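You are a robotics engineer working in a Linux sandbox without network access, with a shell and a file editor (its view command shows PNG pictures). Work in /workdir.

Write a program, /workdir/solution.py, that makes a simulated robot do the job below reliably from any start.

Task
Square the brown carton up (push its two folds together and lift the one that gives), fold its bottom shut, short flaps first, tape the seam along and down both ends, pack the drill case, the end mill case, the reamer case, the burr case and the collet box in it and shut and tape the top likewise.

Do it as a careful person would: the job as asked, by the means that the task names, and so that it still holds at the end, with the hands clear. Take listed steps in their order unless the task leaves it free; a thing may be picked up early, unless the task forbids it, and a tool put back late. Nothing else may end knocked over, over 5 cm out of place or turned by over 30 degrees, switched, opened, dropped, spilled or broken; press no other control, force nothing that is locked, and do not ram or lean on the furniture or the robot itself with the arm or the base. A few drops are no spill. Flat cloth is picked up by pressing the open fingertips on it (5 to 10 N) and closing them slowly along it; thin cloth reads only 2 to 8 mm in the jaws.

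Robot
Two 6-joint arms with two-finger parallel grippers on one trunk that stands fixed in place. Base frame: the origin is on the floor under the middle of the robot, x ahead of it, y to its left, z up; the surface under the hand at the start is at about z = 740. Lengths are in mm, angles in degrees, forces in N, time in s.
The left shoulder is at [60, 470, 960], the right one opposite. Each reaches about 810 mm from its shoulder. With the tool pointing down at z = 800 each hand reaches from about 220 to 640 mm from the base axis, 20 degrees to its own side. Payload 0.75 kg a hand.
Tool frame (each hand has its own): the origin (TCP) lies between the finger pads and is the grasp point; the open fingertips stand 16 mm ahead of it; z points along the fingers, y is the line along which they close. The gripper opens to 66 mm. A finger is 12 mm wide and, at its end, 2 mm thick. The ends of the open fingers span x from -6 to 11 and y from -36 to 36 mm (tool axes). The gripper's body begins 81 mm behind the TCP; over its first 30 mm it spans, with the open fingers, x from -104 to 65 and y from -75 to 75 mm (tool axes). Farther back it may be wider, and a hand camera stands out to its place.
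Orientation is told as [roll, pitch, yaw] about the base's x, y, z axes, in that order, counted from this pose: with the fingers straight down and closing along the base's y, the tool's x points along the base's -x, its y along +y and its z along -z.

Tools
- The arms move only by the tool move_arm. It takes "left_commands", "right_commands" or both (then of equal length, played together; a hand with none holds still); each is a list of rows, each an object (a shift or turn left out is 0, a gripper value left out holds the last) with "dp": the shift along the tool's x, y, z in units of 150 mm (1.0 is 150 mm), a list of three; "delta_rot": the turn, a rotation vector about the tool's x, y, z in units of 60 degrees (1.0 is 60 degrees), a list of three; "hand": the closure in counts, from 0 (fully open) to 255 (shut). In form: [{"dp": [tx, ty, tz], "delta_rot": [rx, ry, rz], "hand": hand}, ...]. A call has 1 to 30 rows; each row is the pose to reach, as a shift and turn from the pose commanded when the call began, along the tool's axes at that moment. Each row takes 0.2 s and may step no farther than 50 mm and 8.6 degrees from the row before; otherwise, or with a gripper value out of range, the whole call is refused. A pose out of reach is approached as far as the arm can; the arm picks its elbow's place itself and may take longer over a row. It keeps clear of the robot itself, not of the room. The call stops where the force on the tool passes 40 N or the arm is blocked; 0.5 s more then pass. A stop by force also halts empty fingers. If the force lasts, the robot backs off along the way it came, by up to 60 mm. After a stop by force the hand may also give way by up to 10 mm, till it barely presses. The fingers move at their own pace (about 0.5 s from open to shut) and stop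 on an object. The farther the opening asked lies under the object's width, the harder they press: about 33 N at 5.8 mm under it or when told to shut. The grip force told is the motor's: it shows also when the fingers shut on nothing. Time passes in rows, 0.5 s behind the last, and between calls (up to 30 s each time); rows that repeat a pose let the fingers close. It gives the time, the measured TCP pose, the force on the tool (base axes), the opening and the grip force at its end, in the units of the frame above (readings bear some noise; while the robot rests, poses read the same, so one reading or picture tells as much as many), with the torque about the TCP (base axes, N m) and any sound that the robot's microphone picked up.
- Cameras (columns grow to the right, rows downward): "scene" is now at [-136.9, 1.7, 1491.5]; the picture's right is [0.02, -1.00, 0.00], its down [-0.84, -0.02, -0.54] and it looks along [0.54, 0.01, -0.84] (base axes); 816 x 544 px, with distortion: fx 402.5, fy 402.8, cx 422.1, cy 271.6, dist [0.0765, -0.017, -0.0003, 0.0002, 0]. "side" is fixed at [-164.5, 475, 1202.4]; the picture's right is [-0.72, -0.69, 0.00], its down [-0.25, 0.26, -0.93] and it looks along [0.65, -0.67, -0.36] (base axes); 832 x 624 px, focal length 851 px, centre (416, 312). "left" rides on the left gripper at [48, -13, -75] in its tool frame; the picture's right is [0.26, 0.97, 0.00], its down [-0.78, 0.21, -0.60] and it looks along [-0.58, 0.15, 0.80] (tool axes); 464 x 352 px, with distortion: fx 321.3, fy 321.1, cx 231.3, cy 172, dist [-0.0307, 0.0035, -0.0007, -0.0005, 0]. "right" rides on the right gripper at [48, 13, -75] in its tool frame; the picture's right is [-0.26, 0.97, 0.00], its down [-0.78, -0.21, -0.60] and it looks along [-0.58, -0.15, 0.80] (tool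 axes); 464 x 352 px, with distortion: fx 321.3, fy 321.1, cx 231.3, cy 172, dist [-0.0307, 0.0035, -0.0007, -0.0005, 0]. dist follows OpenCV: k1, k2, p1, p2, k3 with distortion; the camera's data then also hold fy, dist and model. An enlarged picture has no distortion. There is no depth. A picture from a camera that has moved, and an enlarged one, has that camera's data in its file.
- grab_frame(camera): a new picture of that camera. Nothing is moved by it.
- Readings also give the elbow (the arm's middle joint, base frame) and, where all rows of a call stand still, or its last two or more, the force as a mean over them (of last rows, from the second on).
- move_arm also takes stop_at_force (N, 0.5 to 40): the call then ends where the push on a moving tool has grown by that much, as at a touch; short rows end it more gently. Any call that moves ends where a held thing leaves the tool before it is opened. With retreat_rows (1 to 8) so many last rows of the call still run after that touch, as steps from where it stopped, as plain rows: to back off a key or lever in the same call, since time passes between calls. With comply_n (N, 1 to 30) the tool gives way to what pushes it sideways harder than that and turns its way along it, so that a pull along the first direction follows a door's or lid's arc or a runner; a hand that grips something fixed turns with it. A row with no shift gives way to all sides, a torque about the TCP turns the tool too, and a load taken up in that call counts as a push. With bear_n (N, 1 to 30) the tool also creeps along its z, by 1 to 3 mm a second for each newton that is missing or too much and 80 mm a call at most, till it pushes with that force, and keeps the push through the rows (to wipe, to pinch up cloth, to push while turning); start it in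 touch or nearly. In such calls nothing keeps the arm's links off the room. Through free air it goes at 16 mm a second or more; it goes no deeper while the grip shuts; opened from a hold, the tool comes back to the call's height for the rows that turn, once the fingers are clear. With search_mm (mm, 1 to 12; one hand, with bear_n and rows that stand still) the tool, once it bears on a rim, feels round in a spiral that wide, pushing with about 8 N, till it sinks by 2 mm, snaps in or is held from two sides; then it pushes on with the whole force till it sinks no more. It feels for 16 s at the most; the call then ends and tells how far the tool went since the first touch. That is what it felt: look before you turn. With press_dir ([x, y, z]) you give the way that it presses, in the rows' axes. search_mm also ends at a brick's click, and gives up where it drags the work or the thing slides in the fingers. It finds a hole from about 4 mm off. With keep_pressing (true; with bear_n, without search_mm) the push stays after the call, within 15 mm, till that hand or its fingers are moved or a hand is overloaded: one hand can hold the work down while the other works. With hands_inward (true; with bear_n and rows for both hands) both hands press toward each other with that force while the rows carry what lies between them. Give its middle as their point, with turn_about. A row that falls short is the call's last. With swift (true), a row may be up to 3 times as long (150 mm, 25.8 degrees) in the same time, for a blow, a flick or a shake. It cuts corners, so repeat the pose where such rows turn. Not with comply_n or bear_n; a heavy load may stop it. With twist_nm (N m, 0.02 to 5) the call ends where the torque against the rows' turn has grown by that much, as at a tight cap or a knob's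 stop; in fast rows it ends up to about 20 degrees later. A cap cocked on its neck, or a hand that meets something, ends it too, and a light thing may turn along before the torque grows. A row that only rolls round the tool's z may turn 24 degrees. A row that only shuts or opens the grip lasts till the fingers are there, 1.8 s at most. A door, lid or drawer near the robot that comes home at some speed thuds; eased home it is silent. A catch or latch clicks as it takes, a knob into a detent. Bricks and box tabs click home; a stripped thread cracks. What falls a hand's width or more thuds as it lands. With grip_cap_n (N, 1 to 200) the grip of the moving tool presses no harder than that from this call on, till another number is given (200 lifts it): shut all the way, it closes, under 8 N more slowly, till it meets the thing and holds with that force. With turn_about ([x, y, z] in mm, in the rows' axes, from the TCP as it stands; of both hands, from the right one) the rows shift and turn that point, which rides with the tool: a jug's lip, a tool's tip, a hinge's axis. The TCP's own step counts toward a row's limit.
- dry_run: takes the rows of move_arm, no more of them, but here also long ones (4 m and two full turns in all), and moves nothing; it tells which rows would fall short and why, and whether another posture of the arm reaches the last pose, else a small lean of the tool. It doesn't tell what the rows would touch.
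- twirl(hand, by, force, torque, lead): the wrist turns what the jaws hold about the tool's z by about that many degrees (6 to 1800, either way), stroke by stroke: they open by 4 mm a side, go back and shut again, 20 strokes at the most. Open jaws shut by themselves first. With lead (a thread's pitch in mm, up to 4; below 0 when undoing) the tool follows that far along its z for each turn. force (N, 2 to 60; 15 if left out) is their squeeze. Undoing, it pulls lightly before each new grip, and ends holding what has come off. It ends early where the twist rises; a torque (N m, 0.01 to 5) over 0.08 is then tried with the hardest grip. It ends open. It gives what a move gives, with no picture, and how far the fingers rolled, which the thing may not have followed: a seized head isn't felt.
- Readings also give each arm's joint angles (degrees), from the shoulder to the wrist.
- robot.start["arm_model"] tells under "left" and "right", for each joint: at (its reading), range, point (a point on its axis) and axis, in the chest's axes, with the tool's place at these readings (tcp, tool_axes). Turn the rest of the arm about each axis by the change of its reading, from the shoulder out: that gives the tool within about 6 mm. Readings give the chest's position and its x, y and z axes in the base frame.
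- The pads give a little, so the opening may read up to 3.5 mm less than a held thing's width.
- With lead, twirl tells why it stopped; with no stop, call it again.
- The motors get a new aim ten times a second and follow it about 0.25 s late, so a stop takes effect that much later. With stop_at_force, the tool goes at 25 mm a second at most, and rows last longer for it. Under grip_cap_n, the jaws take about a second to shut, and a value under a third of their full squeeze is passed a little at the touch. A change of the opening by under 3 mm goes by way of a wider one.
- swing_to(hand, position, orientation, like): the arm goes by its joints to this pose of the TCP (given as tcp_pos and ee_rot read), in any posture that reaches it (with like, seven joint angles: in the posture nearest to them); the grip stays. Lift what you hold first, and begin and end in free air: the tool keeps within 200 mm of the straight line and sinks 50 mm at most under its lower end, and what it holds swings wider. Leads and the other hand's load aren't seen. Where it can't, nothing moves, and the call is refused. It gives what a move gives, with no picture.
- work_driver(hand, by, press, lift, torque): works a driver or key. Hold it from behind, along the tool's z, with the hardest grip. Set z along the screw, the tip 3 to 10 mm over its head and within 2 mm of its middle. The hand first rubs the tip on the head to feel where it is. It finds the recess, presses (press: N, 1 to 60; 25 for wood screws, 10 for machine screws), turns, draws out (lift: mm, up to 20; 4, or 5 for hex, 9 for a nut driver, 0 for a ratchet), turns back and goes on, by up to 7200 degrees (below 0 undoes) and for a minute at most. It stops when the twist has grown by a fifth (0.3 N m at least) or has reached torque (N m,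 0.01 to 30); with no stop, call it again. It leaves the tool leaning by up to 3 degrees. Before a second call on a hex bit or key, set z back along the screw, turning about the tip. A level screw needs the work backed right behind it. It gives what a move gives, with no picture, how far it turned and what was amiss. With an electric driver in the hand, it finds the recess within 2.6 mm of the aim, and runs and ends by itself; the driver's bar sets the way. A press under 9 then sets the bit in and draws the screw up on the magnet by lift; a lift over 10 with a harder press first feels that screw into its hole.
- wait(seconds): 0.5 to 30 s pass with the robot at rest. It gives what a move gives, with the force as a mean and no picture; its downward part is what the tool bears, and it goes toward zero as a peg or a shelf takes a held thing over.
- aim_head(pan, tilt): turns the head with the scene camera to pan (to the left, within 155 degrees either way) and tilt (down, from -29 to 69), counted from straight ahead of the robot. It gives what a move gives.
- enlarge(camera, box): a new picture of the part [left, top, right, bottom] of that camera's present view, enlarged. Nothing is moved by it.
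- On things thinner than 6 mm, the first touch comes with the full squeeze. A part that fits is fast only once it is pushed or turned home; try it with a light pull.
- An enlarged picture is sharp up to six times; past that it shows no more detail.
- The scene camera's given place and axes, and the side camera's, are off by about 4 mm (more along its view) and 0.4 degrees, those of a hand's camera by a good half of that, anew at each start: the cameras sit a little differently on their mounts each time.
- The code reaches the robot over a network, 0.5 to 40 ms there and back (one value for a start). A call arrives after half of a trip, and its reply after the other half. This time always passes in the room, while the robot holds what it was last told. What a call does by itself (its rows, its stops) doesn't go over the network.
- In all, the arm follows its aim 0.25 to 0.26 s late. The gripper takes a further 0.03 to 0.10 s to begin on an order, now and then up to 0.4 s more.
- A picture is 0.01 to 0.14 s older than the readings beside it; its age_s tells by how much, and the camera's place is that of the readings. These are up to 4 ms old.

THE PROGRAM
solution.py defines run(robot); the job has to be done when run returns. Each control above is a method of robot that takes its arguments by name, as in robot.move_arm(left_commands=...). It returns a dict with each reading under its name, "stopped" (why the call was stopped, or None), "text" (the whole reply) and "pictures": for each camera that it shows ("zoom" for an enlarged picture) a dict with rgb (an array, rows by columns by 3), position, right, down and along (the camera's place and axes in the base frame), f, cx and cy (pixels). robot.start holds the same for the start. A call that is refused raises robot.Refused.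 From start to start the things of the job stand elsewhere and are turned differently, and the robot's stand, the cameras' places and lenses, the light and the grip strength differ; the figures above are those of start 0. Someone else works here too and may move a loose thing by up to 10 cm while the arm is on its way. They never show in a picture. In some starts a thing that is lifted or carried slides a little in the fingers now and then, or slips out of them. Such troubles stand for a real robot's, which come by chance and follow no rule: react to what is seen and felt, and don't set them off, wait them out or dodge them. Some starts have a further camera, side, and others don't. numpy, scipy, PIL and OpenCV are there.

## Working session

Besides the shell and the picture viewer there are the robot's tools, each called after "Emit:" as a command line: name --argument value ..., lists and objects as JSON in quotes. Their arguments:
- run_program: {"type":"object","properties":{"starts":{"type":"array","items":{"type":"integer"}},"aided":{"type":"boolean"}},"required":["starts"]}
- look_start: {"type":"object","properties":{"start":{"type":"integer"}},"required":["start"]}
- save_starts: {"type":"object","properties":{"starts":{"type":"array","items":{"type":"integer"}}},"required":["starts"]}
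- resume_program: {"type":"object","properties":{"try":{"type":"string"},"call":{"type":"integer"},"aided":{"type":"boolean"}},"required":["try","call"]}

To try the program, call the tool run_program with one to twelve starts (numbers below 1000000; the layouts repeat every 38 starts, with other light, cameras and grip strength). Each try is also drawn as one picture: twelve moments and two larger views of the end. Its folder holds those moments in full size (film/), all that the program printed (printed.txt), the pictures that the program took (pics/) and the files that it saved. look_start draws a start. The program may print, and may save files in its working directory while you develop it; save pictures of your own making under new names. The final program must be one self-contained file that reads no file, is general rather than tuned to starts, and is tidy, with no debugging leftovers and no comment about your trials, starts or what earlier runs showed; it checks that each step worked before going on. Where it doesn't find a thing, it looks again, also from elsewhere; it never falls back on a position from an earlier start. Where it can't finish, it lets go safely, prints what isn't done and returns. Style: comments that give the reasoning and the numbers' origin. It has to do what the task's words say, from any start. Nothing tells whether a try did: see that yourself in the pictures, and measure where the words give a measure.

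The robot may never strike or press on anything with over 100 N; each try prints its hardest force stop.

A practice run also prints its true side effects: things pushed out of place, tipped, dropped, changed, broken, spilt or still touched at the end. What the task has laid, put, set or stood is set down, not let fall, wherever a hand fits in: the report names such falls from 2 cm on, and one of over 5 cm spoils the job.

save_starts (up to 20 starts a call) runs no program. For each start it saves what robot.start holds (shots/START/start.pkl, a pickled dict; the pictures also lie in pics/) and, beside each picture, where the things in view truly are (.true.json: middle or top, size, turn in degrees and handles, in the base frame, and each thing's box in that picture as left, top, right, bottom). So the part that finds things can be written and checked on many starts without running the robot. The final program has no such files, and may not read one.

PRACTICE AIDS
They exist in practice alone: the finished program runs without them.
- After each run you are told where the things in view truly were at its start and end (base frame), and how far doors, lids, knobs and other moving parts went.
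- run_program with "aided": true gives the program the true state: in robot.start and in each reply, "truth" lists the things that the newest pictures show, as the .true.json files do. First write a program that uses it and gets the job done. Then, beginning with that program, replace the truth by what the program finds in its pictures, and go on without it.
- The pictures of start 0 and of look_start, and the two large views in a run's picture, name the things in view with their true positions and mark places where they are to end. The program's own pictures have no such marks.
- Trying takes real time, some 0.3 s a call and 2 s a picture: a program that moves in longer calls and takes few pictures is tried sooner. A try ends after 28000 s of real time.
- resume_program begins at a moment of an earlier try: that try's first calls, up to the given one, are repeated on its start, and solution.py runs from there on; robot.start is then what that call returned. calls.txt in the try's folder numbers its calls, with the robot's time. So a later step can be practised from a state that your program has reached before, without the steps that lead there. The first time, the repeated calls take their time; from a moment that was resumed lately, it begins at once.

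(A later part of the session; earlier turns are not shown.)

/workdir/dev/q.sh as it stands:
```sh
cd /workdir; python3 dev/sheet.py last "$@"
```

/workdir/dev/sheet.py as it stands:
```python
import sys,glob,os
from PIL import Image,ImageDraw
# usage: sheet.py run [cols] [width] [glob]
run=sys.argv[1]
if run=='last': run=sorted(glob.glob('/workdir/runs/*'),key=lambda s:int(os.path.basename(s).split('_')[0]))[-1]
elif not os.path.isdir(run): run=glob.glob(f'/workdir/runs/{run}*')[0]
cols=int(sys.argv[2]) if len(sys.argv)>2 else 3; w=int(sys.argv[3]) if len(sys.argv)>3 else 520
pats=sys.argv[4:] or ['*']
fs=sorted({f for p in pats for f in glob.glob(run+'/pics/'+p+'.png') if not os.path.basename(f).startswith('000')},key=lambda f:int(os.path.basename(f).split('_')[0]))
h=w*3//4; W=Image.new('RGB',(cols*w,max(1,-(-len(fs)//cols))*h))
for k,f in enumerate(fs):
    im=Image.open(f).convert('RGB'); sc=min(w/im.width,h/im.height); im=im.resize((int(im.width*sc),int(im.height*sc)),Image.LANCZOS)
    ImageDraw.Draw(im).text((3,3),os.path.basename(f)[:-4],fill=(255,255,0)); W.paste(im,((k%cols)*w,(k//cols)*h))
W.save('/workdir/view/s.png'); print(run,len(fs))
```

Emit:
run_program --starts '[5,15,16,25]' --aided true

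```text
start 5: the program ran to its end; ended at 72 s after 26 calls; force stops 0; side effects: none; picture: runs/044_start5/film.png
truly, at the start (base frame, mm): brown carton middle [385.0, -185.0, 742.0], turned -90.0 degrees; drill case middle [345.0, 5.0, 751.0], turned 0.0 degrees; brown carton inside top [343.0, -185.0, 818.0], turned -90.0 degrees; end mill case middle [316.0, 162.0, 752.0], turned 98.0 degrees; reamer case middle [591.0, -49.0, 753.0], turned 111.0 degrees; burr case middle [532.0, 224.0, 750.0], turned -44.0 degrees; collet box middle [395.0, 214.0, 764.0], turned -60.0 degrees; brown carton back wall middle [385.0, -335.0, 751.0], turned to 178.0 degrees (shut 90.0, open 0.0); brown carton back top flap middle [471.0, -335.0, 751.0], turned to 0.0 degrees (shut 90.0, open 0.0); brown carton back bottom flap middle [299.0, -335.0, 751.0], turned to 0.0 degrees (shut 90.0, open 0.0); brown carton left wall middle [385.0, -160.0, 748.0], turned to 2.0 degrees (shut 90.0, open 0.0); brown carton front top flap middle [471.0, -185.0, 742.0], turned to 0.0 degrees (shut 90.0, open 0.0); brown carton right bottom flap middle [303.0, -360.0, 744.0], turned to -0.0 degrees (shut 90.0, open 0.0); brown carton left top flap middle [467.0, -160.0, 748.0], turned to 0.0 degrees (shut 90.0, open 0.0); brown carton front bottom flap middle [299.0, -185.0, 742.0], turned to 0.0 degrees (shut 90.0, open 0.0); brown carton left bottom flap middle [303.0, -160.0, 748.0], turned to 0.0 degrees (shut 90.0, open 0.0)
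truly, at the end (base frame, mm): brown carton middle [385.0, -185.0, 742.0], turned -90.0 degrees; drill case middle [345.0, 5.0, 751.0], turned 0.0 degrees; brown carton inside top [343.0, -185.0, 818.0], turned -90.0 degrees; end mill case middle [316.0, 162.0, 752.0], turned 98.0 degrees; reamer case middle [591.0, -49.0, 753.0], turned 111.0 degrees; burr case middle [532.0, 224.0, 750.0], turned -44.0 degrees; collet box middle [395.0, 214.0, 764.0], turned -60.0 degrees
truly, parts that move: brown carton back wall turns from 90 (shut) to 0 (open) degrees: 178 at the start, 178 to 178 on the way, 178 at the end; brown carton back top flap turns from 90 (shut) to 0 (open) degrees: 0 at the start, 0 to 0 on the way, 0 at the end; brown carton back bottom flap turns from 90 (shut) to 0 (open) degrees: 0 at the start, 0 to 0 on the way, 0 at the end; brown carton left wall turns from 90 (shut) to 0 (open) degrees: 2 at the start, 2 to 2 on the way, 2 at the end; brown carton front top flap turns from 90 (shut) to 0 (open) degrees: 0 at the start, 0 to 0 on the way, 0 at the end; brown carton right bottom flap turns from 90 (shut) to 0 (open) degrees: -0 at the start, -0 to -0 on the way, -0 at the end; brown carton left top flap turns from 90 (shut) to 0 (open) degrees: 0 at the start, 0 to 0 on the way, 0 at the end; brown carton front bottom flap turns from 90 (shut) to 0 (open) degrees: 0 at the start, 0 to 0 on the way, 0 at the end
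[(array([-0.2,  0.2, -0.2]), array([  42. ,   29.9,  117.3,  108.6,   42.8, -143.4])), (array([ 1.9, -0.5, -0.1]), array([  17.2,   22.2,  135.5,   92.8,   56.2, -153.9]))]
[(array([1.4, 2.3, 0.2]), array([42.3, 35.7, 89.8, 50.7, 31.2, 13. ])), (array([ 1.4, -0.2, -1.5]), array([ 24.6,  31.8,  94. ,  43.8,  53.7, -12.3]))]
[(array([ 1. ,  0.9, -0.6]), array([ 56.2,  23.9, 102.1,   2.4,  34.4,  -5.4])), (array([ 2.7,  0.6, -0.4]), array([ 44.4,  20.3, 108.4,   9.9,  32.7, -22.7]))]
[(array([-2.5,  0.3,  0.4]), array([ 18. , -14.5,  99.5, -60.1, -49.8, 100.4])), (array([-1. , -2.2,  1.9]), array([ -9.7, -14.8,  99.9, -60.3, -49.9, 100.7]))]
[(array([-3.6, -0.5, -2. ]), array([ 18. , -14.6,  99.4,  59.9,  49.4, -99.7])), (array([-0.1, -0.9, -0.4]), array([ -9.8, -14.9,  99.8,  59.8,  49.9, -99.4]))]
[(array([-1.8, -0.1, -1.1]), array([ 18. , -14.7,  99.4, -60.3, -49.6, 100.5])), (array([ 0.6, -1.7, -0.6]), array([ -9.7, -15. ,  99.8, -60.3, -49.8, 100.8]))]
[(array([-2.1, -0.3, -3.1]), array([  17.9,  -14.7,   99.5,   60.3,   49.7, -100.1])), (array([ 0.7, -1.4, -2.5]), array([ -9.8, -15. ,  99.7,  59.9,  49.9, -99.6]))]

start 15: the program ran to its end; ended at 72 s after 26 calls; force stops 0; side effects: none; picture: runs/044_start15/film.png
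truly, at the start (base frame, mm): brown carton middle [345.0, -305.0, 742.0], turned -73.0 degrees; drill case middle [347.0, -126.0, 751.0], turned -163.0 degrees; brown carton inside top [304.0, -317.0, 818.0], turned -73.0 degrees; end mill case middle [320.0, 48.0, 752.0], turned -90.0 degrees; reamer case middle [494.0, -118.0, 753.0], turned -154.0 degrees; burr case middle [475.0, -22.0, 750.0], turned 175.0 degrees; collet box middle [421.0, 61.0, 764.0], turned 160.0 degrees; brown carton back bottom flap middle [306.0, -473.0, 751.0], turned to 0.0 degrees (shut 90.0, open 0.0); brown carton right bottom flap middle [317.0, -496.0, 744.0], turned to -0.0 degrees (shut 90.0, open 0.0); brown carton back wall middle [389.0, -448.0, 751.0], turned to 178.0 degrees (shut 90.0, open 0.0); brown carton right wall middle [396.0, -472.0, 744.0], turned to 2.0 degrees (shut 90.0, open 0.0); brown carton front bottom flap middle [262.0, -330.0, 742.0], turned to 0.0 degrees (shut 90.0, open 0.0); brown carton back top flap middle [471.0, -423.0, 751.0], turned to 0.0 degrees (shut 90.0, open 0.0); blue tape gun middle [385.0, -641.0, 769.0], turned 7.0 degrees; brown carton left bottom flap middle [258.0, -305.0, 748.0], turned to 0.0 degrees (shut 90.0, open 0.0); brown carton right top flap middle [475.0, -448.0, 744.0], turned to -0.0 degrees (shut 90.0, open 0.0)
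truly, at the end (base frame, mm): brown carton middle [345.0, -305.0, 742.0], turned -73.0 degrees; drill case middle [347.0, -126.0, 751.0], turned -163.0 degrees; brown carton inside top [304.0, -317.0, 818.0], turned -73.0 degrees; end mill case middle [320.0, 48.0, 752.0], turned -90.0 degrees; reamer case middle [494.0, -118.0, 753.0], turned -154.0 degrees; burr case middle [475.0, -22.0, 750.0], turned 175.0 degrees; collet box middle [421.0, 61.0, 764.0], turned 160.0 degrees
truly, parts that move: brown carton back bottom flap turns from 90 (shut) to 0 (open) degrees: 0 at the start, 0 to 0 on the way, 0 at the end; brown carton right bottom flap turns from 90 (shut) to 0 (open) degrees: -0 at the start, -0 to -0 on the way, -0 at the end; brown carton back wall turns from 90 (shut) to 0 (open) degrees: 178 at the start, 178 to 178 on the way, 178 at the end; brown carton right wall turns from 90 (shut) to 0 (open) degrees: 2 at the start, 2 to 2 on the way, 2 at the end; brown carton front bottom flap turns from 90 (shut) to 0 (open) degrees: 0 at the start, 0 to 0 on the way, 0 at the end; brown carton back top flap turns from 90 (shut) to 0 (open) degrees: 0 at the start, 0 to 0 on the way, 0 at the end; brown carton left bottom flap turns from 90 (shut) to 0 (open) degrees: 0 at the start, 0 to 0 on the way, 0 at the end; brown carton right top flap turns from 90 (shut) to 0 (open) degrees: -0 at the start, -0 to -0 on the way, -0 at the end
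[(array([ 1.3, -1. ,  2.3]), array([  42. ,   30. ,  117.7,  108.9,   42.8, -144. ])), (array([ 1.5, -0.3, -0.9]), array([  17.2,   22. ,  135.6,   92.9,   56.1, -154. ]))]
[(array([ 1.8, -0.7, -0.9]), array([42.1, 35.3, 90.4, 51.1, 31.3, 12. ])), (array([ 0.1, -1.8, -2.3]), array([ 24.6,  32.1,  93.4,  44. ,  54. , -12.5]))]
[(array([-0.1, -0.3, -0.1]), array([ 55.9,  23.9, 102.3,   2.7,  34.2,  -6. ])), (array([ 0.5, -0. , -0.9]), array([ 44.3,  20.5, 107.9,  10.1,  32.9, -23.4]))]
[(array([-6. , -2.1,  1.7]), array([ 17.5, -14.2,  99.5, -59.9, -50.1, 100. ])), (array([-2.2,  4.2, -1.3]), array([-10.3, -14.6,  99.4, -59.8, -49.6, 100.2]))]
[(array([-4.3, -1.2, -2.6]), array([  17.4,  -14.3,   99.4,   61.3,   50.1, -101.2])), (array([-0.8,  1. , -4.6]), array([ -10.3,  -14.7,   99.3,   60.7,   50.1, -100.6]))]
[(array([-5.3, -3.2, -0.9]), array([ 17.5, -14.4,  99.4, -59.8, -49.8, 100.1])), (array([-0.9,  3.8, -4. ]), array([-10.3, -14.8,  99.3, -59.7, -49.5, 100. ]))]
[(array([-4.3, -2.3, -3.1]), array([  17.4,  -14.5,   99.3,   60.5,   50. , -100.5])), (array([-1.1,  1.9, -5.8]), array([ -10.3,  -14.8,   99.2,   60.5,   49.9, -100.1]))]

start 16: the program ran to its end; ended at 72 s after 26 calls; force stops 0; side effects: none; picture: runs/044_start16/film.png
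truly, at the start (base frame, mm): drill case middle [339.0, 3.0, 751.0], turned -29.0 degrees; brown carton inside top [317.0, -241.0, 818.0], turned -98.0 degrees; end mill case middle [390.0, 116.0, 752.0], turned 20.0 degrees; reamer case middle [473.0, -60.0, 753.0], turned -60.0 degrees; burr case middle [575.0, 49.0, 750.0], turned -95.0 degrees; collet box middle [511.0, 161.0, 764.0], turned -57.0 degrees; brown carton left wall middle [362.0, -222.0, 748.0], turned to 2.0 degrees (shut 90.0, open 0.0); brown carton left bottom flap middle [281.0, -211.0, 748.0], turned to 0.0 degrees (shut 90.0, open 0.0); brown carton left top flap middle [444.0, -234.0, 748.0], turned to 0.0 degrees (shut 90.0, open 0.0); brown carton front bottom flap middle [273.0, -235.0, 742.0], turned to 0.0 degrees (shut 90.0, open 0.0); brown carton front top flap middle [444.0, -259.0, 742.0], turned to 0.0 degrees (shut 90.0, open 0.0); brown carton back wall middle [339.0, -396.0, 751.0], turned to 178.0 degrees (shut 90.0, open 0.0); brown carton back bottom flap middle [253.0, -384.0, 751.0], turned to 0.0 degrees (shut 90.0, open 0.0); brown carton back top flap middle [424.0, -407.0, 751.0], turned to 0.0 degrees (shut 90.0, open 0.0); brown carton right wall middle [335.0, -421.0, 744.0], turned to 2.0 degrees (shut 90.0, open 0.0); brown carton right bottom flap middle [253.0, -409.0, 744.0], turned to -0.0 degrees (shut 90.0, open 0.0)
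truly, at the end (base frame, mm): brown carton middle [359.0, -247.0, 742.0], turned -98.0 degrees; drill case middle [339.0, 3.0, 751.0], turned -29.0 degrees; brown carton inside top [317.0, -241.0, 818.0], turned -98.0 degrees; end mill case middle [390.0, 116.0, 752.0], turned 20.0 degrees; reamer case middle [473.0, -60.0, 753.0], turned -60.0 degrees; burr case middle [575.0, 49.0, 750.0], turned -95.0 degrees; collet box middle [511.0, 161.0, 764.0], turned -57.0 degrees
truly, parts that move: brown carton left wall turns from 90 (shut) to 0 (open) degrees: 2 at the start, 2 to 2 on the way, 2 at the end; brown carton left bottom flap turns from 90 (shut) to 0 (open) degrees: 0 at the start, 0 to 0 on the way, 0 at the end; brown carton left top flap turns from 90 (shut) to 0 (open) degrees: 0 at the start, 0 to 0 on the way, 0 at the end; brown carton front bottom flap turns from 90 (shut) to 0 (open) degrees: 0 at the start, 0 to 0 on the way, 0 at the end; brown carton front top flap turns from 90 (shut) to 0 (open) degrees: 0 at the start, 0 to 0 on the way, 0 at the end; brown carton back wall turns from 90 (shut) to 0 (open) degrees: 178 at the start, 178 to 178 on the way, 178 at the end; brown carton back bottom flap turns from 90 (shut) to 0 (open) degrees: 0 at the start, 0 to 0 on the way, 0 at the end; brown carton back top flap turns from 90 (shut) to 0 (open) degrees: 0 at the start, 0 to 0 on the way, 0 at the end
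[(array([ 1.3, -1.2,  2.6]), array([  41.9,   30.1,  117.3,  107.7,   42.9, -143.2])), (array([ 2.2, -0.1, -3. ]), array([  17.2,   21.5,  135.8,   92.7,   56. , -153.4]))]
[(array([ 1.9, -0.9, -1.7]), array([42.1, 35.1, 90.4, 50.5, 31.2, 13.1])), (array([ 1.5,  0.4, -1.6]), array([ 24.6,  31.8,  93.9,  43.5,  53.8, -12.1]))]
[(array([1.3, 0.3, 0.4]), array([ 56.2,  24. , 102.3,   2.3,  34.2,  -5.3])), (array([-0.5, -0.6,  0.9]), array([ 44.4,  20.9, 107.6,   9.5,  32.9, -22.5]))]
[(array([-1.6,  1.5,  0.5]), array([ 18.3, -14.6,  99.7, -59.7, -49.7, 100. ])), (array([-3.4,  4. , -5.4]), array([-10.2, -14.4,  98.6, -59.9, -49.1, 100. ]))]
[(array([-2.3,  0.9, -0.8]), array([ 18.1, -14.7,  99.8,  60.4,  49.3, -99.9])), (array([-3.3, -0.2, -6.3]), array([ -9.7, -14.5,  98.7,  60. ,  49.6, -99.9]))]
[(array([ 0.1,  3.2, -2.5]), array([ 18.7, -14.6,  99.3, -59.5, -49.3, 100.2])), (array([-2.3,  1.8, -4.9]), array([ -9.9, -14.5,  98.7, -60. , -49.2,  99.8]))]
[(array([-2.8,  0.8, -2.5]), array([  18.2,  -14.6,   99.5,   60.2,   49.3, -100.1])), (array([-1.1,  1.6, -4.9]), array([ -10.3,  -14.6,   98.8,   59.9,   50.6, -100. ]))]

start 25: the program crashed; ended at 5 s after 7 calls; force stops 0; side effects: none; picture: runs/044_start25/film.png
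truly, at the start (base frame, mm): brown carton middle [410.0, -272.0, 742.0], turned -63.0 degrees; drill case middle [365.0, -93.0, 751.0], turned 2.0 degrees; brown carton inside top [373.0, -291.0, 818.0], turned -63.0 degrees; end mill case middle [362.0, 71.0, 752.0], turned 120.0 degrees; reamer case middle [638.0, -217.0, 753.0], turned 80.0 degrees; burr case middle [477.0, -64.0, 750.0], turned -117.0 degrees; collet box middle [502.0, 147.0, 764.0], turned 133.0 degrees; brown carton back bottom flap middle [401.0, -444.0, 751.0], turned to 0.0 degrees (shut 90.0, open 0.0); brown carton front bottom flap middle [333.0, -310.0, 742.0], turned to 0.0 degrees (shut 90.0, open 0.0); brown carton left bottom flap middle [325.0, -286.0, 748.0], turned to 0.0 degrees (shut 90.0, open 0.0); brown carton right bottom flap middle [415.0, -465.0, 744.0], turned to -0.0 degrees (shut 90.0, open 0.0); brown carton back wall middle [478.0, -406.0, 751.0], turned to 178.0 degrees (shut 90.0, open 0.0); brown carton left wall middle [399.0, -249.0, 748.0], turned to 2.0 degrees (shut 90.0, open 0.0); brown carton right wall middle [489.0, -428.0, 744.0], turned to 2.0 degrees (shut 90.0, open 0.0); brown carton left top flap middle [473.0, -212.0, 748.0], turned to 0.0 degrees (shut 90.0, open 0.0); brown carton back top flap middle [555.0, -367.0, 751.0], turned to 0.0 degrees (shut 90.0, open 0.0)
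truly, at the end (base frame, mm): brown carton middle [410.0, -272.0, 742.0], turned -63.0 degrees; drill case middle [365.0, -93.0, 751.0], turned 2.0 degrees; brown carton inside top [373.0, -291.0, 818.0], turned -63.0 degrees; end mill case middle [362.0, 71.0, 752.0], turned 120.0 degrees; reamer case middle [638.0, -217.0, 753.0], turned 80.0 degrees; burr case middle [477.0, -64.0, 750.0], turned -117.0 degrees; collet box middle [502.0, 147.0, 764.0], turned 133.0 degrees; brown carton back bottom flap middle [401.0, -444.0, 751.0], turned to 0.0 degrees (shut 90.0, open 0.0); brown carton right bottom flap middle [415.0, -465.0, 744.0], turned to -0.0 degrees (shut 90.0, open 0.0); brown carton back wall middle [478.0, -406.0, 751.0], turned to 178.0 degrees (shut 90.0, open 0.0); brown carton right wall middle [489.0, -428.0, 744.0], turned to 2.0 degrees (shut 90.0, open 0.0); blue tape gun middle [483.0, -710.0, 769.0], turned 5.0 degrees; brown carton front bottom flap middle [333.0, -310.0, 742.0], turned to 0.0 degrees (shut 90.0, open 0.0); brown carton back top flap middle [555.0, -367.0, 751.0], turned to 0.0 degrees (shut 90.0, open 0.0); brown carton right top flap middle [563.0, -391.0, 744.0], turned to -0.0 degrees (shut 90.0, open 0.0); brown carton left bottom flap middle [325.0, -286.0, 748.0], turned to 0.0 degrees (shut 90.0, open 0.0)
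truly, parts that move: brown carton back bottom flap turns from 90 (shut) to 0 (open) degrees: 0 at the start, 0 to 0 on the way, 0 at the end; brown carton front bottom flap turns from 90 (shut) to 0 (open) degrees: 0 at the start, 0 to 0 on the way, 0 at the end; brown carton left bottom flap turns from 90 (shut) to 0 (open) degrees: 0 at the start, 0 to 0 on the way, 0 at the end; brown carton right bottom flap turns from 90 (shut) to 0 (open) degrees: -0 at the start, -0 to -0 on the way, -0 at the end; brown carton back wall turns from 90 (shut) to 0 (open) degrees: 178 at the start, 178 to 178 on the way, 178 at the end; brown carton left wall turns from 90 (shut) to 0 (open) degrees: 2 at the start, 2 to 2 on the way, 2 at the end; brown carton right wall turns from 90 (shut) to 0 (open) degrees: 2 at the start, 2 to 2 on the way, 2 at the end; brown carton left top flap turns from 90 (shut) to 0 (open) degrees: 0 at the start, 0 to 0 on the way, 0 at the end
Traceback (most recent call last):
  File "solution.py", line 18, in run
    m.begin(P); m.follow({h:p[1:] for h,p in P.items()}); shot('tips%d'%k,(l[0]+r[0])/2,420); print([(m.lag(h),m.joints(h)) for h in HANDS])
    ~~~~~~~^^^
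  File "/workdir/dev/sol.py", line 405, in begin
    self.travel(targets, jaws)
    ~~~~~~~~~~~^^^^^^^^^^^^^^^
  File "/workdir/dev/sol.py", line 395, in travel
    self.glide(routes, jaws)
    ~~~~~~~~~~^^^^^^^^^^^^^^
  File "/workdir/dev/sol.py", line 374, in glide
    self.send(rows, jaws)
    ~~~~~~~~~^^^^^^^^^^^^
  File "/workdir/dev/sol.py", line 311, in send
    reply = self.call('move_arm', **arguments, **options)
  File "/workdir/dev/sol.py", line 266, in call
    raise Trouble(f'{name} was refused: {refusal}') from None
sol.Trouble: move_arm was refused: row 23 steps farther than a row can; nothing moved
```

```bash
cd /workdir; ls runs | tail -4; cat runs/044_start5/printed.txt runs/044_start15/printed.txt; sh dev/q.sh 4 400
```

```text
044_start15
044_start16
044_start25
044_start5
[(array([-0.2,  0.2, -0.2]), array([  42. ,   29.9,  117.3,  108.6,   42.8, -143.4])), (array([ 1.9, -0.5, -0.1]), array([  17.2,   22.2,  135.5,   92.8,   56.2, -153.9]))]
[(array([1.4, 2.3, 0.2]), array([42.3, 35.7, 89.8, 50.7, 31.2, 13. ])), (array([ 1.4, -0.2, -1.5]), array([ 24.6,  31.8,  94. ,  43.8,  53.7, -12.3]))]
[(array([ 1. ,  0.9, -0.6]), array([ 56.2,  23.9, 102.1,   2.4,  34.4,  -5.4])), (array([ 2.7,  0.6, -0.4]), array([ 44.4,  20.3, 108.4,   9.9,  32.7, -22.7]))]
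[(array([-2.5,  0.3,  0.4]), array([ 18. , -14.5,  99.5, -60.1, -49.8, 100.4])), (array([-1. , -2.2,  1.9]), array([ -9.7, -14.8,  99.9, -60.3, -49.9, 100.7]))]
[(array([-3.6, -0.5, -2. ]), array([ 18. , -14.6,  99.4,  59.9,  49.4, -99.7])), (array([-0.1, -0.9, -0.4]), array([ -9.8, -14.9,  99.8,  59.8,  49.9, -99.4]))]
[(array([-1.8, -0.1, -1.1]), array([ 18. , -14.7,  99.4, -60.3, -49.6, 100.5])), (array([ 0.6, -1.7, -0.6]), array([ -9.7, -15. ,  99.8, -60.3, -49.8, 100.8]))]
[(array([-2.1, -0.3, -3.1]), array([  17.9,  -14.7,   99.5,   60.3,   49.7, -100.1])), (array([ 0.7, -1.4, -2.5]), array([ -9.8, -15. ,  99.7,  59.9,  49.9, -99.6]))]
[(array([ 1.3, -1. ,  2.3]), array([  42. ,   30. ,  117.7,  108.9,   42.8, -144. ])), (array([ 1.5, -0.3, -0.9]), array([  17.2,   22. ,  135.6,   92.9,   56.1, -154. ]))]
[(array([ 1.8, -0.7, -0.9]), array([42.1, 35.3, 90.4, 51.1, 31.3, 12. ])), (array([ 0.1, -1.8, -2.3]), array([ 24.6,  32.1,  93.4,  44. ,  54. , -12.5]))]
[(array([-0.1, -0.3, -0.1]), array([ 55.9,  23.9, 102.3,   2.7,  34.2,  -6. ])), (array([ 0.5, -0. , -0.9]), array([ 44.3,  20.5, 107.9,  10.1,  32.9, -23.4]))]
[(array([-6. , -2.1,  1.7]), array([ 17.5, -14.2,  99.5, -59.9, -50.1, 100. ])), (array([-2.2,  4.2, -1.3]), array([-10.3, -14.6,  99.4, -59.8, -49.6, 100.2]))]
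[(array([-4.3, -1.2, -2.6]), array([  17.4,  -14.3,   99.4,   61.3,   50.1, -101.2])), (array([-0.8,  1. , -4.6]), array([ -10.3,  -14.7,   99.3,   60.7,   50.1, -100.6]))]
[(array([-5.3, -3.2, -0.9]), array([ 17.5, -14.4,  99.4, -59.8, -49.8, 100.1])), (array([-0.9,  3.8, -4. ]), array([-10.3, -14.8,  99.3, -59.7, -49.5, 100. ]))]
[(array([-4.3, -2.3, -3.1]), array([  17.4,  -14.5,   99.3,   60.5,   50. , -100.5])), (array([-1.1,  1.9, -5.8]), array([ -10.3,  -14.8,   99.2,   60.5,   49.9, -100.1]))]
/workdir/runs/044_start15 7
```

View /workdir/view/s.png

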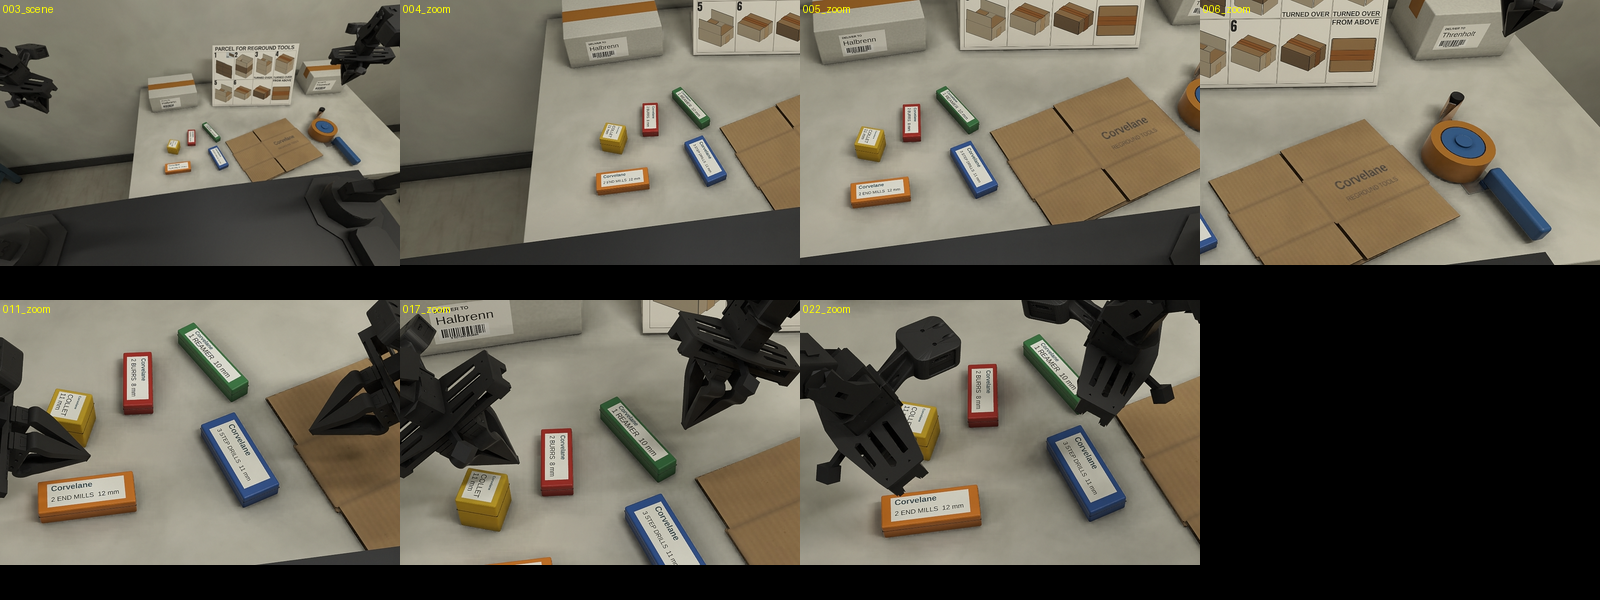

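```bash
cd /workdir; ls; ls src dev; wc -l src/* dev/*.py; cat src/a_model.py
```

```text
dev
pics
runs
shots
solution.py
src
start0
tools
view
dev:
__pycache__
build.py
col.py
fake.py
job.py
kin.py
lib.py
ortho.py
plan.py
q.sh
sheet.py
sol.py
tg.py
vis.py

src:
a_model.py
b_arms.py
  219 src/a_model.py
  187 src/b_arms.py
    3 dev/build.py
   24 dev/col.py
   17 dev/fake.py
  351 dev/job.py
   64 dev/kin.py
  194 dev/lib.py
   12 dev/ortho.py
   13 dev/plan.py
   14 dev/sheet.py
  406 dev/sol.py
    6 dev/tg.py
   47 dev/vis.py
 1557 total
"""Square, fold, tape, pack and seal the brown carton.

The carton is too light to stay put under one hand, so every fold is made by both hands pushing
against each other. The joints are soft, so each pose carries the push that is expected there, and
the command is set beyond the pose by as much as the joints will give. Things are found by fitting
the outline of a small model to their colour in the picture.

Lengths are in mm, angles in degrees and forces in N, in the base frame unless a comment says
otherwise. On the carton, `along` runs with the seam towards the left hand's end, and `across`
runs at right angles to it towards the long wall that is nearer the robot.
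"""
from collections import namedtuple

import cv2
import numpy as np
from scipy.ndimage import map_coordinates
from scipy.optimize import minimize
from scipy.spatial.transform import Rotation


class Trouble(Exception):
    """A step did not work; the message tells what was seen or felt."""


# ---------------------------------------------------------------------------------------------
# Geometry

X, Y, Z = np.eye(3)
NONE = np.zeros(3)
TABLE = 740.0                               # height of the table top
DOWN = np.diag([-1.0, 1.0, -1.0])           # the tool's axes at roll = pitch = yaw = 0

# A tool pose: TCP, axes, and the force (optionally also the torque, N m) that it is to exert.
Pose = namedtuple('Pose', 'p R push', defaults=[NONE])


def vec(*values):
    return np.array(values, float)


def unit(v):
    return v / np.linalg.norm(v)


def sin(degrees):
    return np.sin(np.radians(degrees))


def cos(degrees):
    return np.cos(np.radians(degrees))


def heading(degrees):
    return vec(cos(degrees), sin(degrees), 0)


def azimuth(v):
    return np.degrees(np.arctan2(v[1], v[0]))


def wrap(degrees, period=360):
    return (degrees + period / 2) % period - period / 2


def rot(axis, degrees):
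    x, y, z = unit(axis)
    K = np.array([[0, -z, y], [z, 0, -x], [-y, x, 0]])
    return np.eye(3) + sin(degrees) * K + (1 - cos(degrees)) * K @ K


def turn_between(R0, R1):
    """The rotation vector, in degrees about the axes of R0, that leads to R1."""
    return Rotation.from_matrix(R0.T @ R1).as_rotvec(degrees=True)


def axes(z, y):
    """Tool axes with the fingers along z, closing as nearly along y as they can."""
    z = unit(z)
    x = unit(np.cross(y, z))
    return np.column_stack([x, np.cross(z, x), z])


def leaning(way, lean, roll=0):
    """Fingers that point `lean` from straight down towards `way`. At roll 0 the jaws are level
    and the gripper's bulky side (its -x) is uppermost."""
    return axes(way * sin(lean) - Z * cos(lean), np.cross(Z, way)) @ rot(Z, roll)


def tip_at(point, R, push=NONE, side=0):
    """The pose that puts the fingertips' end (16 mm ahead of the TCP) at a point; with `side`,
    the end of the finger that stands so far along the tool's y."""
    return Pose(point - R @ vec(0, side, 16), R, push)


def shifted(pose, by):
    return Pose(pose.p + by, pose.R)


def between(a, b, step, turn):
    """How many rows a straight move takes."""
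    return max(1, int(np.ceil(max(np.linalg.norm(b.p - a.p) / step,
                                  np.linalg.norm(turn_between(a.R, b.R)) / turn) - 1e-6)))


def blend(a, b, rows):
    """The poses of a straight move from a to b, without a itself."""
    turn = turn_between(a.R, b.R)
    first, last = (np.r_[pose.push, NONE][:6] for pose in (a, b))
    return [Pose(a.p + k * (b.p - a.p),
                 a.R @ Rotation.from_rotvec(k * turn, degrees=True).as_matrix(),
                 first + k * (last - first)) for k in np.arange(1, rows + 1) / rows]


# ---------------------------------------------------------------------------------------------
# The arms' model. Lengths and ranges are those of robot.start['arm_model']; the right arm is the
# left one mirrored.

LEFT, RIGHT = HANDS = ('left', 'right')
MIRROR = {LEFT: -1, RIGHT: 1}
SHOULDER = {LEFT: vec(60, 470, 960), RIGHT: vec(60, -470, 960)}
UPPER_ARM, FOREARM, HAND_LENGTH = vec(60, 0, 300), 300.0, 200.0
RANGES = np.array([[-175, 175], [-104, 70], [2, 178], [-175, 175], [-105, 126], [-175, 175]])

# Joint stiffness (N m per radian) and the lag from friction (degrees), fitted to the difference
# between commanded and read joint angles.
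STIFFNESS = vec(78, 265, 227, 45, 80, 20)
FRICTION_LAG = vec(0.12, 0.45, 0.38, 0.17, 0.1, 0.1)


def chain(hand, q):
    """The tool's pose at joint angles q, and the Jacobian (m and radians)."""
    s = MIRROR[hand]
    waist = rot(Z, s * q[0])
    fore = waist @ rot(Y, q[1] + q[2])
    rolled = fore @ rot(Z, s * q[3])
    R = rolled @ rot(Y, q[4]) @ rot(Z, s * q[5])
    elbow = SHOULDER[hand] + waist @ rot(Y, q[1]) @ UPPER_ARM
    wrist = elbow + FOREARM * fore[:, 2]
    p = wrist + HAND_LENGTH * R[:, 2]
    spin = np.array([s * Z, waist[:, 1], waist[:, 1], s * fore[:, 2], rolled[:, 1], s * R[:, 2]])
    lever = (p - np.array([SHOULDER[hand], SHOULDER[hand], elbow, wrist, wrist, wrist])) / 1000
    return Pose(p, R), np.hstack([np.cross(spin, lever), spin]).T


def postures(hand, pose):
    """Joint angles for a pose with the wrist bent down and with it bent up, and the reach that
    is left over (mm)."""
    s = MIRROR[hand]
    wrist = pose.p - HAND_LENGTH * pose.R[:, 2] - SHOULDER[hand]
    upper, distance = np.linalg.norm(UPPER_ARM), np.linalg.norm(wrist)
    crook = np.degrees(np.arctan2(UPPER_ARM[0], UPPER_ARM[2]))
    bend = np.arccos(np.clip((distance ** 2 - upper ** 2 - FOREARM ** 2) / (2 * upper * FOREARM),
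                             -1, 1))
    lift = (np.arctan2(np.hypot(*wrist[:2]), wrist[2])
            - np.arctan2(FOREARM * np.sin(bend), upper + FOREARM * np.cos(bend)))
    arm = [s * azimuth(wrist), np.degrees(lift) - crook, np.degrees(bend) + crook]
    M = (rot(Z, s * arm[0]) @ rot(Y, arm[1] + arm[2])).T @ pose.R
    pitch = np.degrees(np.arccos(np.clip(M[2, 2], -1, 1)))
    first, last = s * azimuth(M[:, 2]), s * azimuth([-M[2, 0], M[2, 1]])
    return ([vec(*arm, first, pitch, last), vec(*arm, wrap(first + 180), -pitch, wrap(last + 180))],
            upper + FOREARM - distance)


def nearest_posture(hand, pose, q):
    """The joint angles for a pose that lie nearest q, and their margin to the arm's limits."""
    both, spare = postures(hand, pose)
    best = min(both, key=lambda option: np.abs(option - q).sum())
    return best, min(spare, (best - RANGES[:, 0]).min(), (RANGES[:, 1] - best).min())


def margin(hand, poses, q):
    """The least margin (mm or degrees) along straight moves through poses, beginning at q. A
    joint that would have to jump, as near the wrist's singularity, counts against it."""
    least = nearest_posture(hand, poses[0], q)[1]
    for a, b in zip(poses, poses[1:]):
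        for pose in blend(a, b, between(a, b, 25, 5)):
            following, spare = nearest_posture(hand, pose, q)
            least, q = min(least, spare, 30 - np.abs(following - q).max()), following
    return least


def droop(q, J):
    """How far the joints sink under the arm's own weight (degrees), fitted like STIFFNESS."""
    fore = sin(q[1] + q[2])
    return vec(0, 0.15 + 1.05 * sin(q[1] + 11.3) + 0.45 * fore - J[2, 4], 0.8 * fore - 0.35,
               -3.5 * J[2, 3], -J[2, 4], 0)


def lattice(xs, ys, zs, pitch=14):
    sides = [np.linspace(a, b, int(abs(b - a) / pitch) + 2) for a, b in (xs, ys, zs)]
    return np.stack(np.meshgrid(*sides), -1).reshape(-1, 3)


def finger_points(opening, length=70):
    """Corners of the fingers' cross-sections in the tool's axes: 12 mm by 2 mm at the end, and
    growing at 18 degrees on the edges and 21 degrees on the backs."""
    return np.array([[i * (6 + 0.32 * back), j * (opening / 2 + 2 + 0.38 * back), 16 - back]
                     for back in range(0, length + 1, 10) for i in (-1, 0, 1) for j in (-1, 1)])


# The rest of the gripper in the tool's axes: finger rail, camera, mount and wrist.
BODY = np.vstack([lattice((-30, 30), (-75, 75), (-75, -100)),
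                  lattice((40, 65), (-26, 26), (-70, -90)),
                  lattice((-40, -110), (-22, 22), (-100, -150)),
                  lattice((-28, 28), (-28, 28), (-100, -225), 30)])

# An obstacle: middle, axes and half sizes.
Box = namedtuple('Box', 'middle axes half')
PLATE = Box(vec(-20, 0, 783), np.eye(3), vec(200, 700, 50))     # the deck that bears the arms


def clearance(points, boxes):
    """The least distance from points to boxes; below 0 inside one."""
    least = np.inf
    for box in boxes:
        out = np.abs((points - box.middle) @ box.axes) - box.half
        least = min(least, (np.linalg.norm(np.maximum(out, 0), axis=1)
                            + np.minimum(out.max(1), 0)).min())
    return least
```

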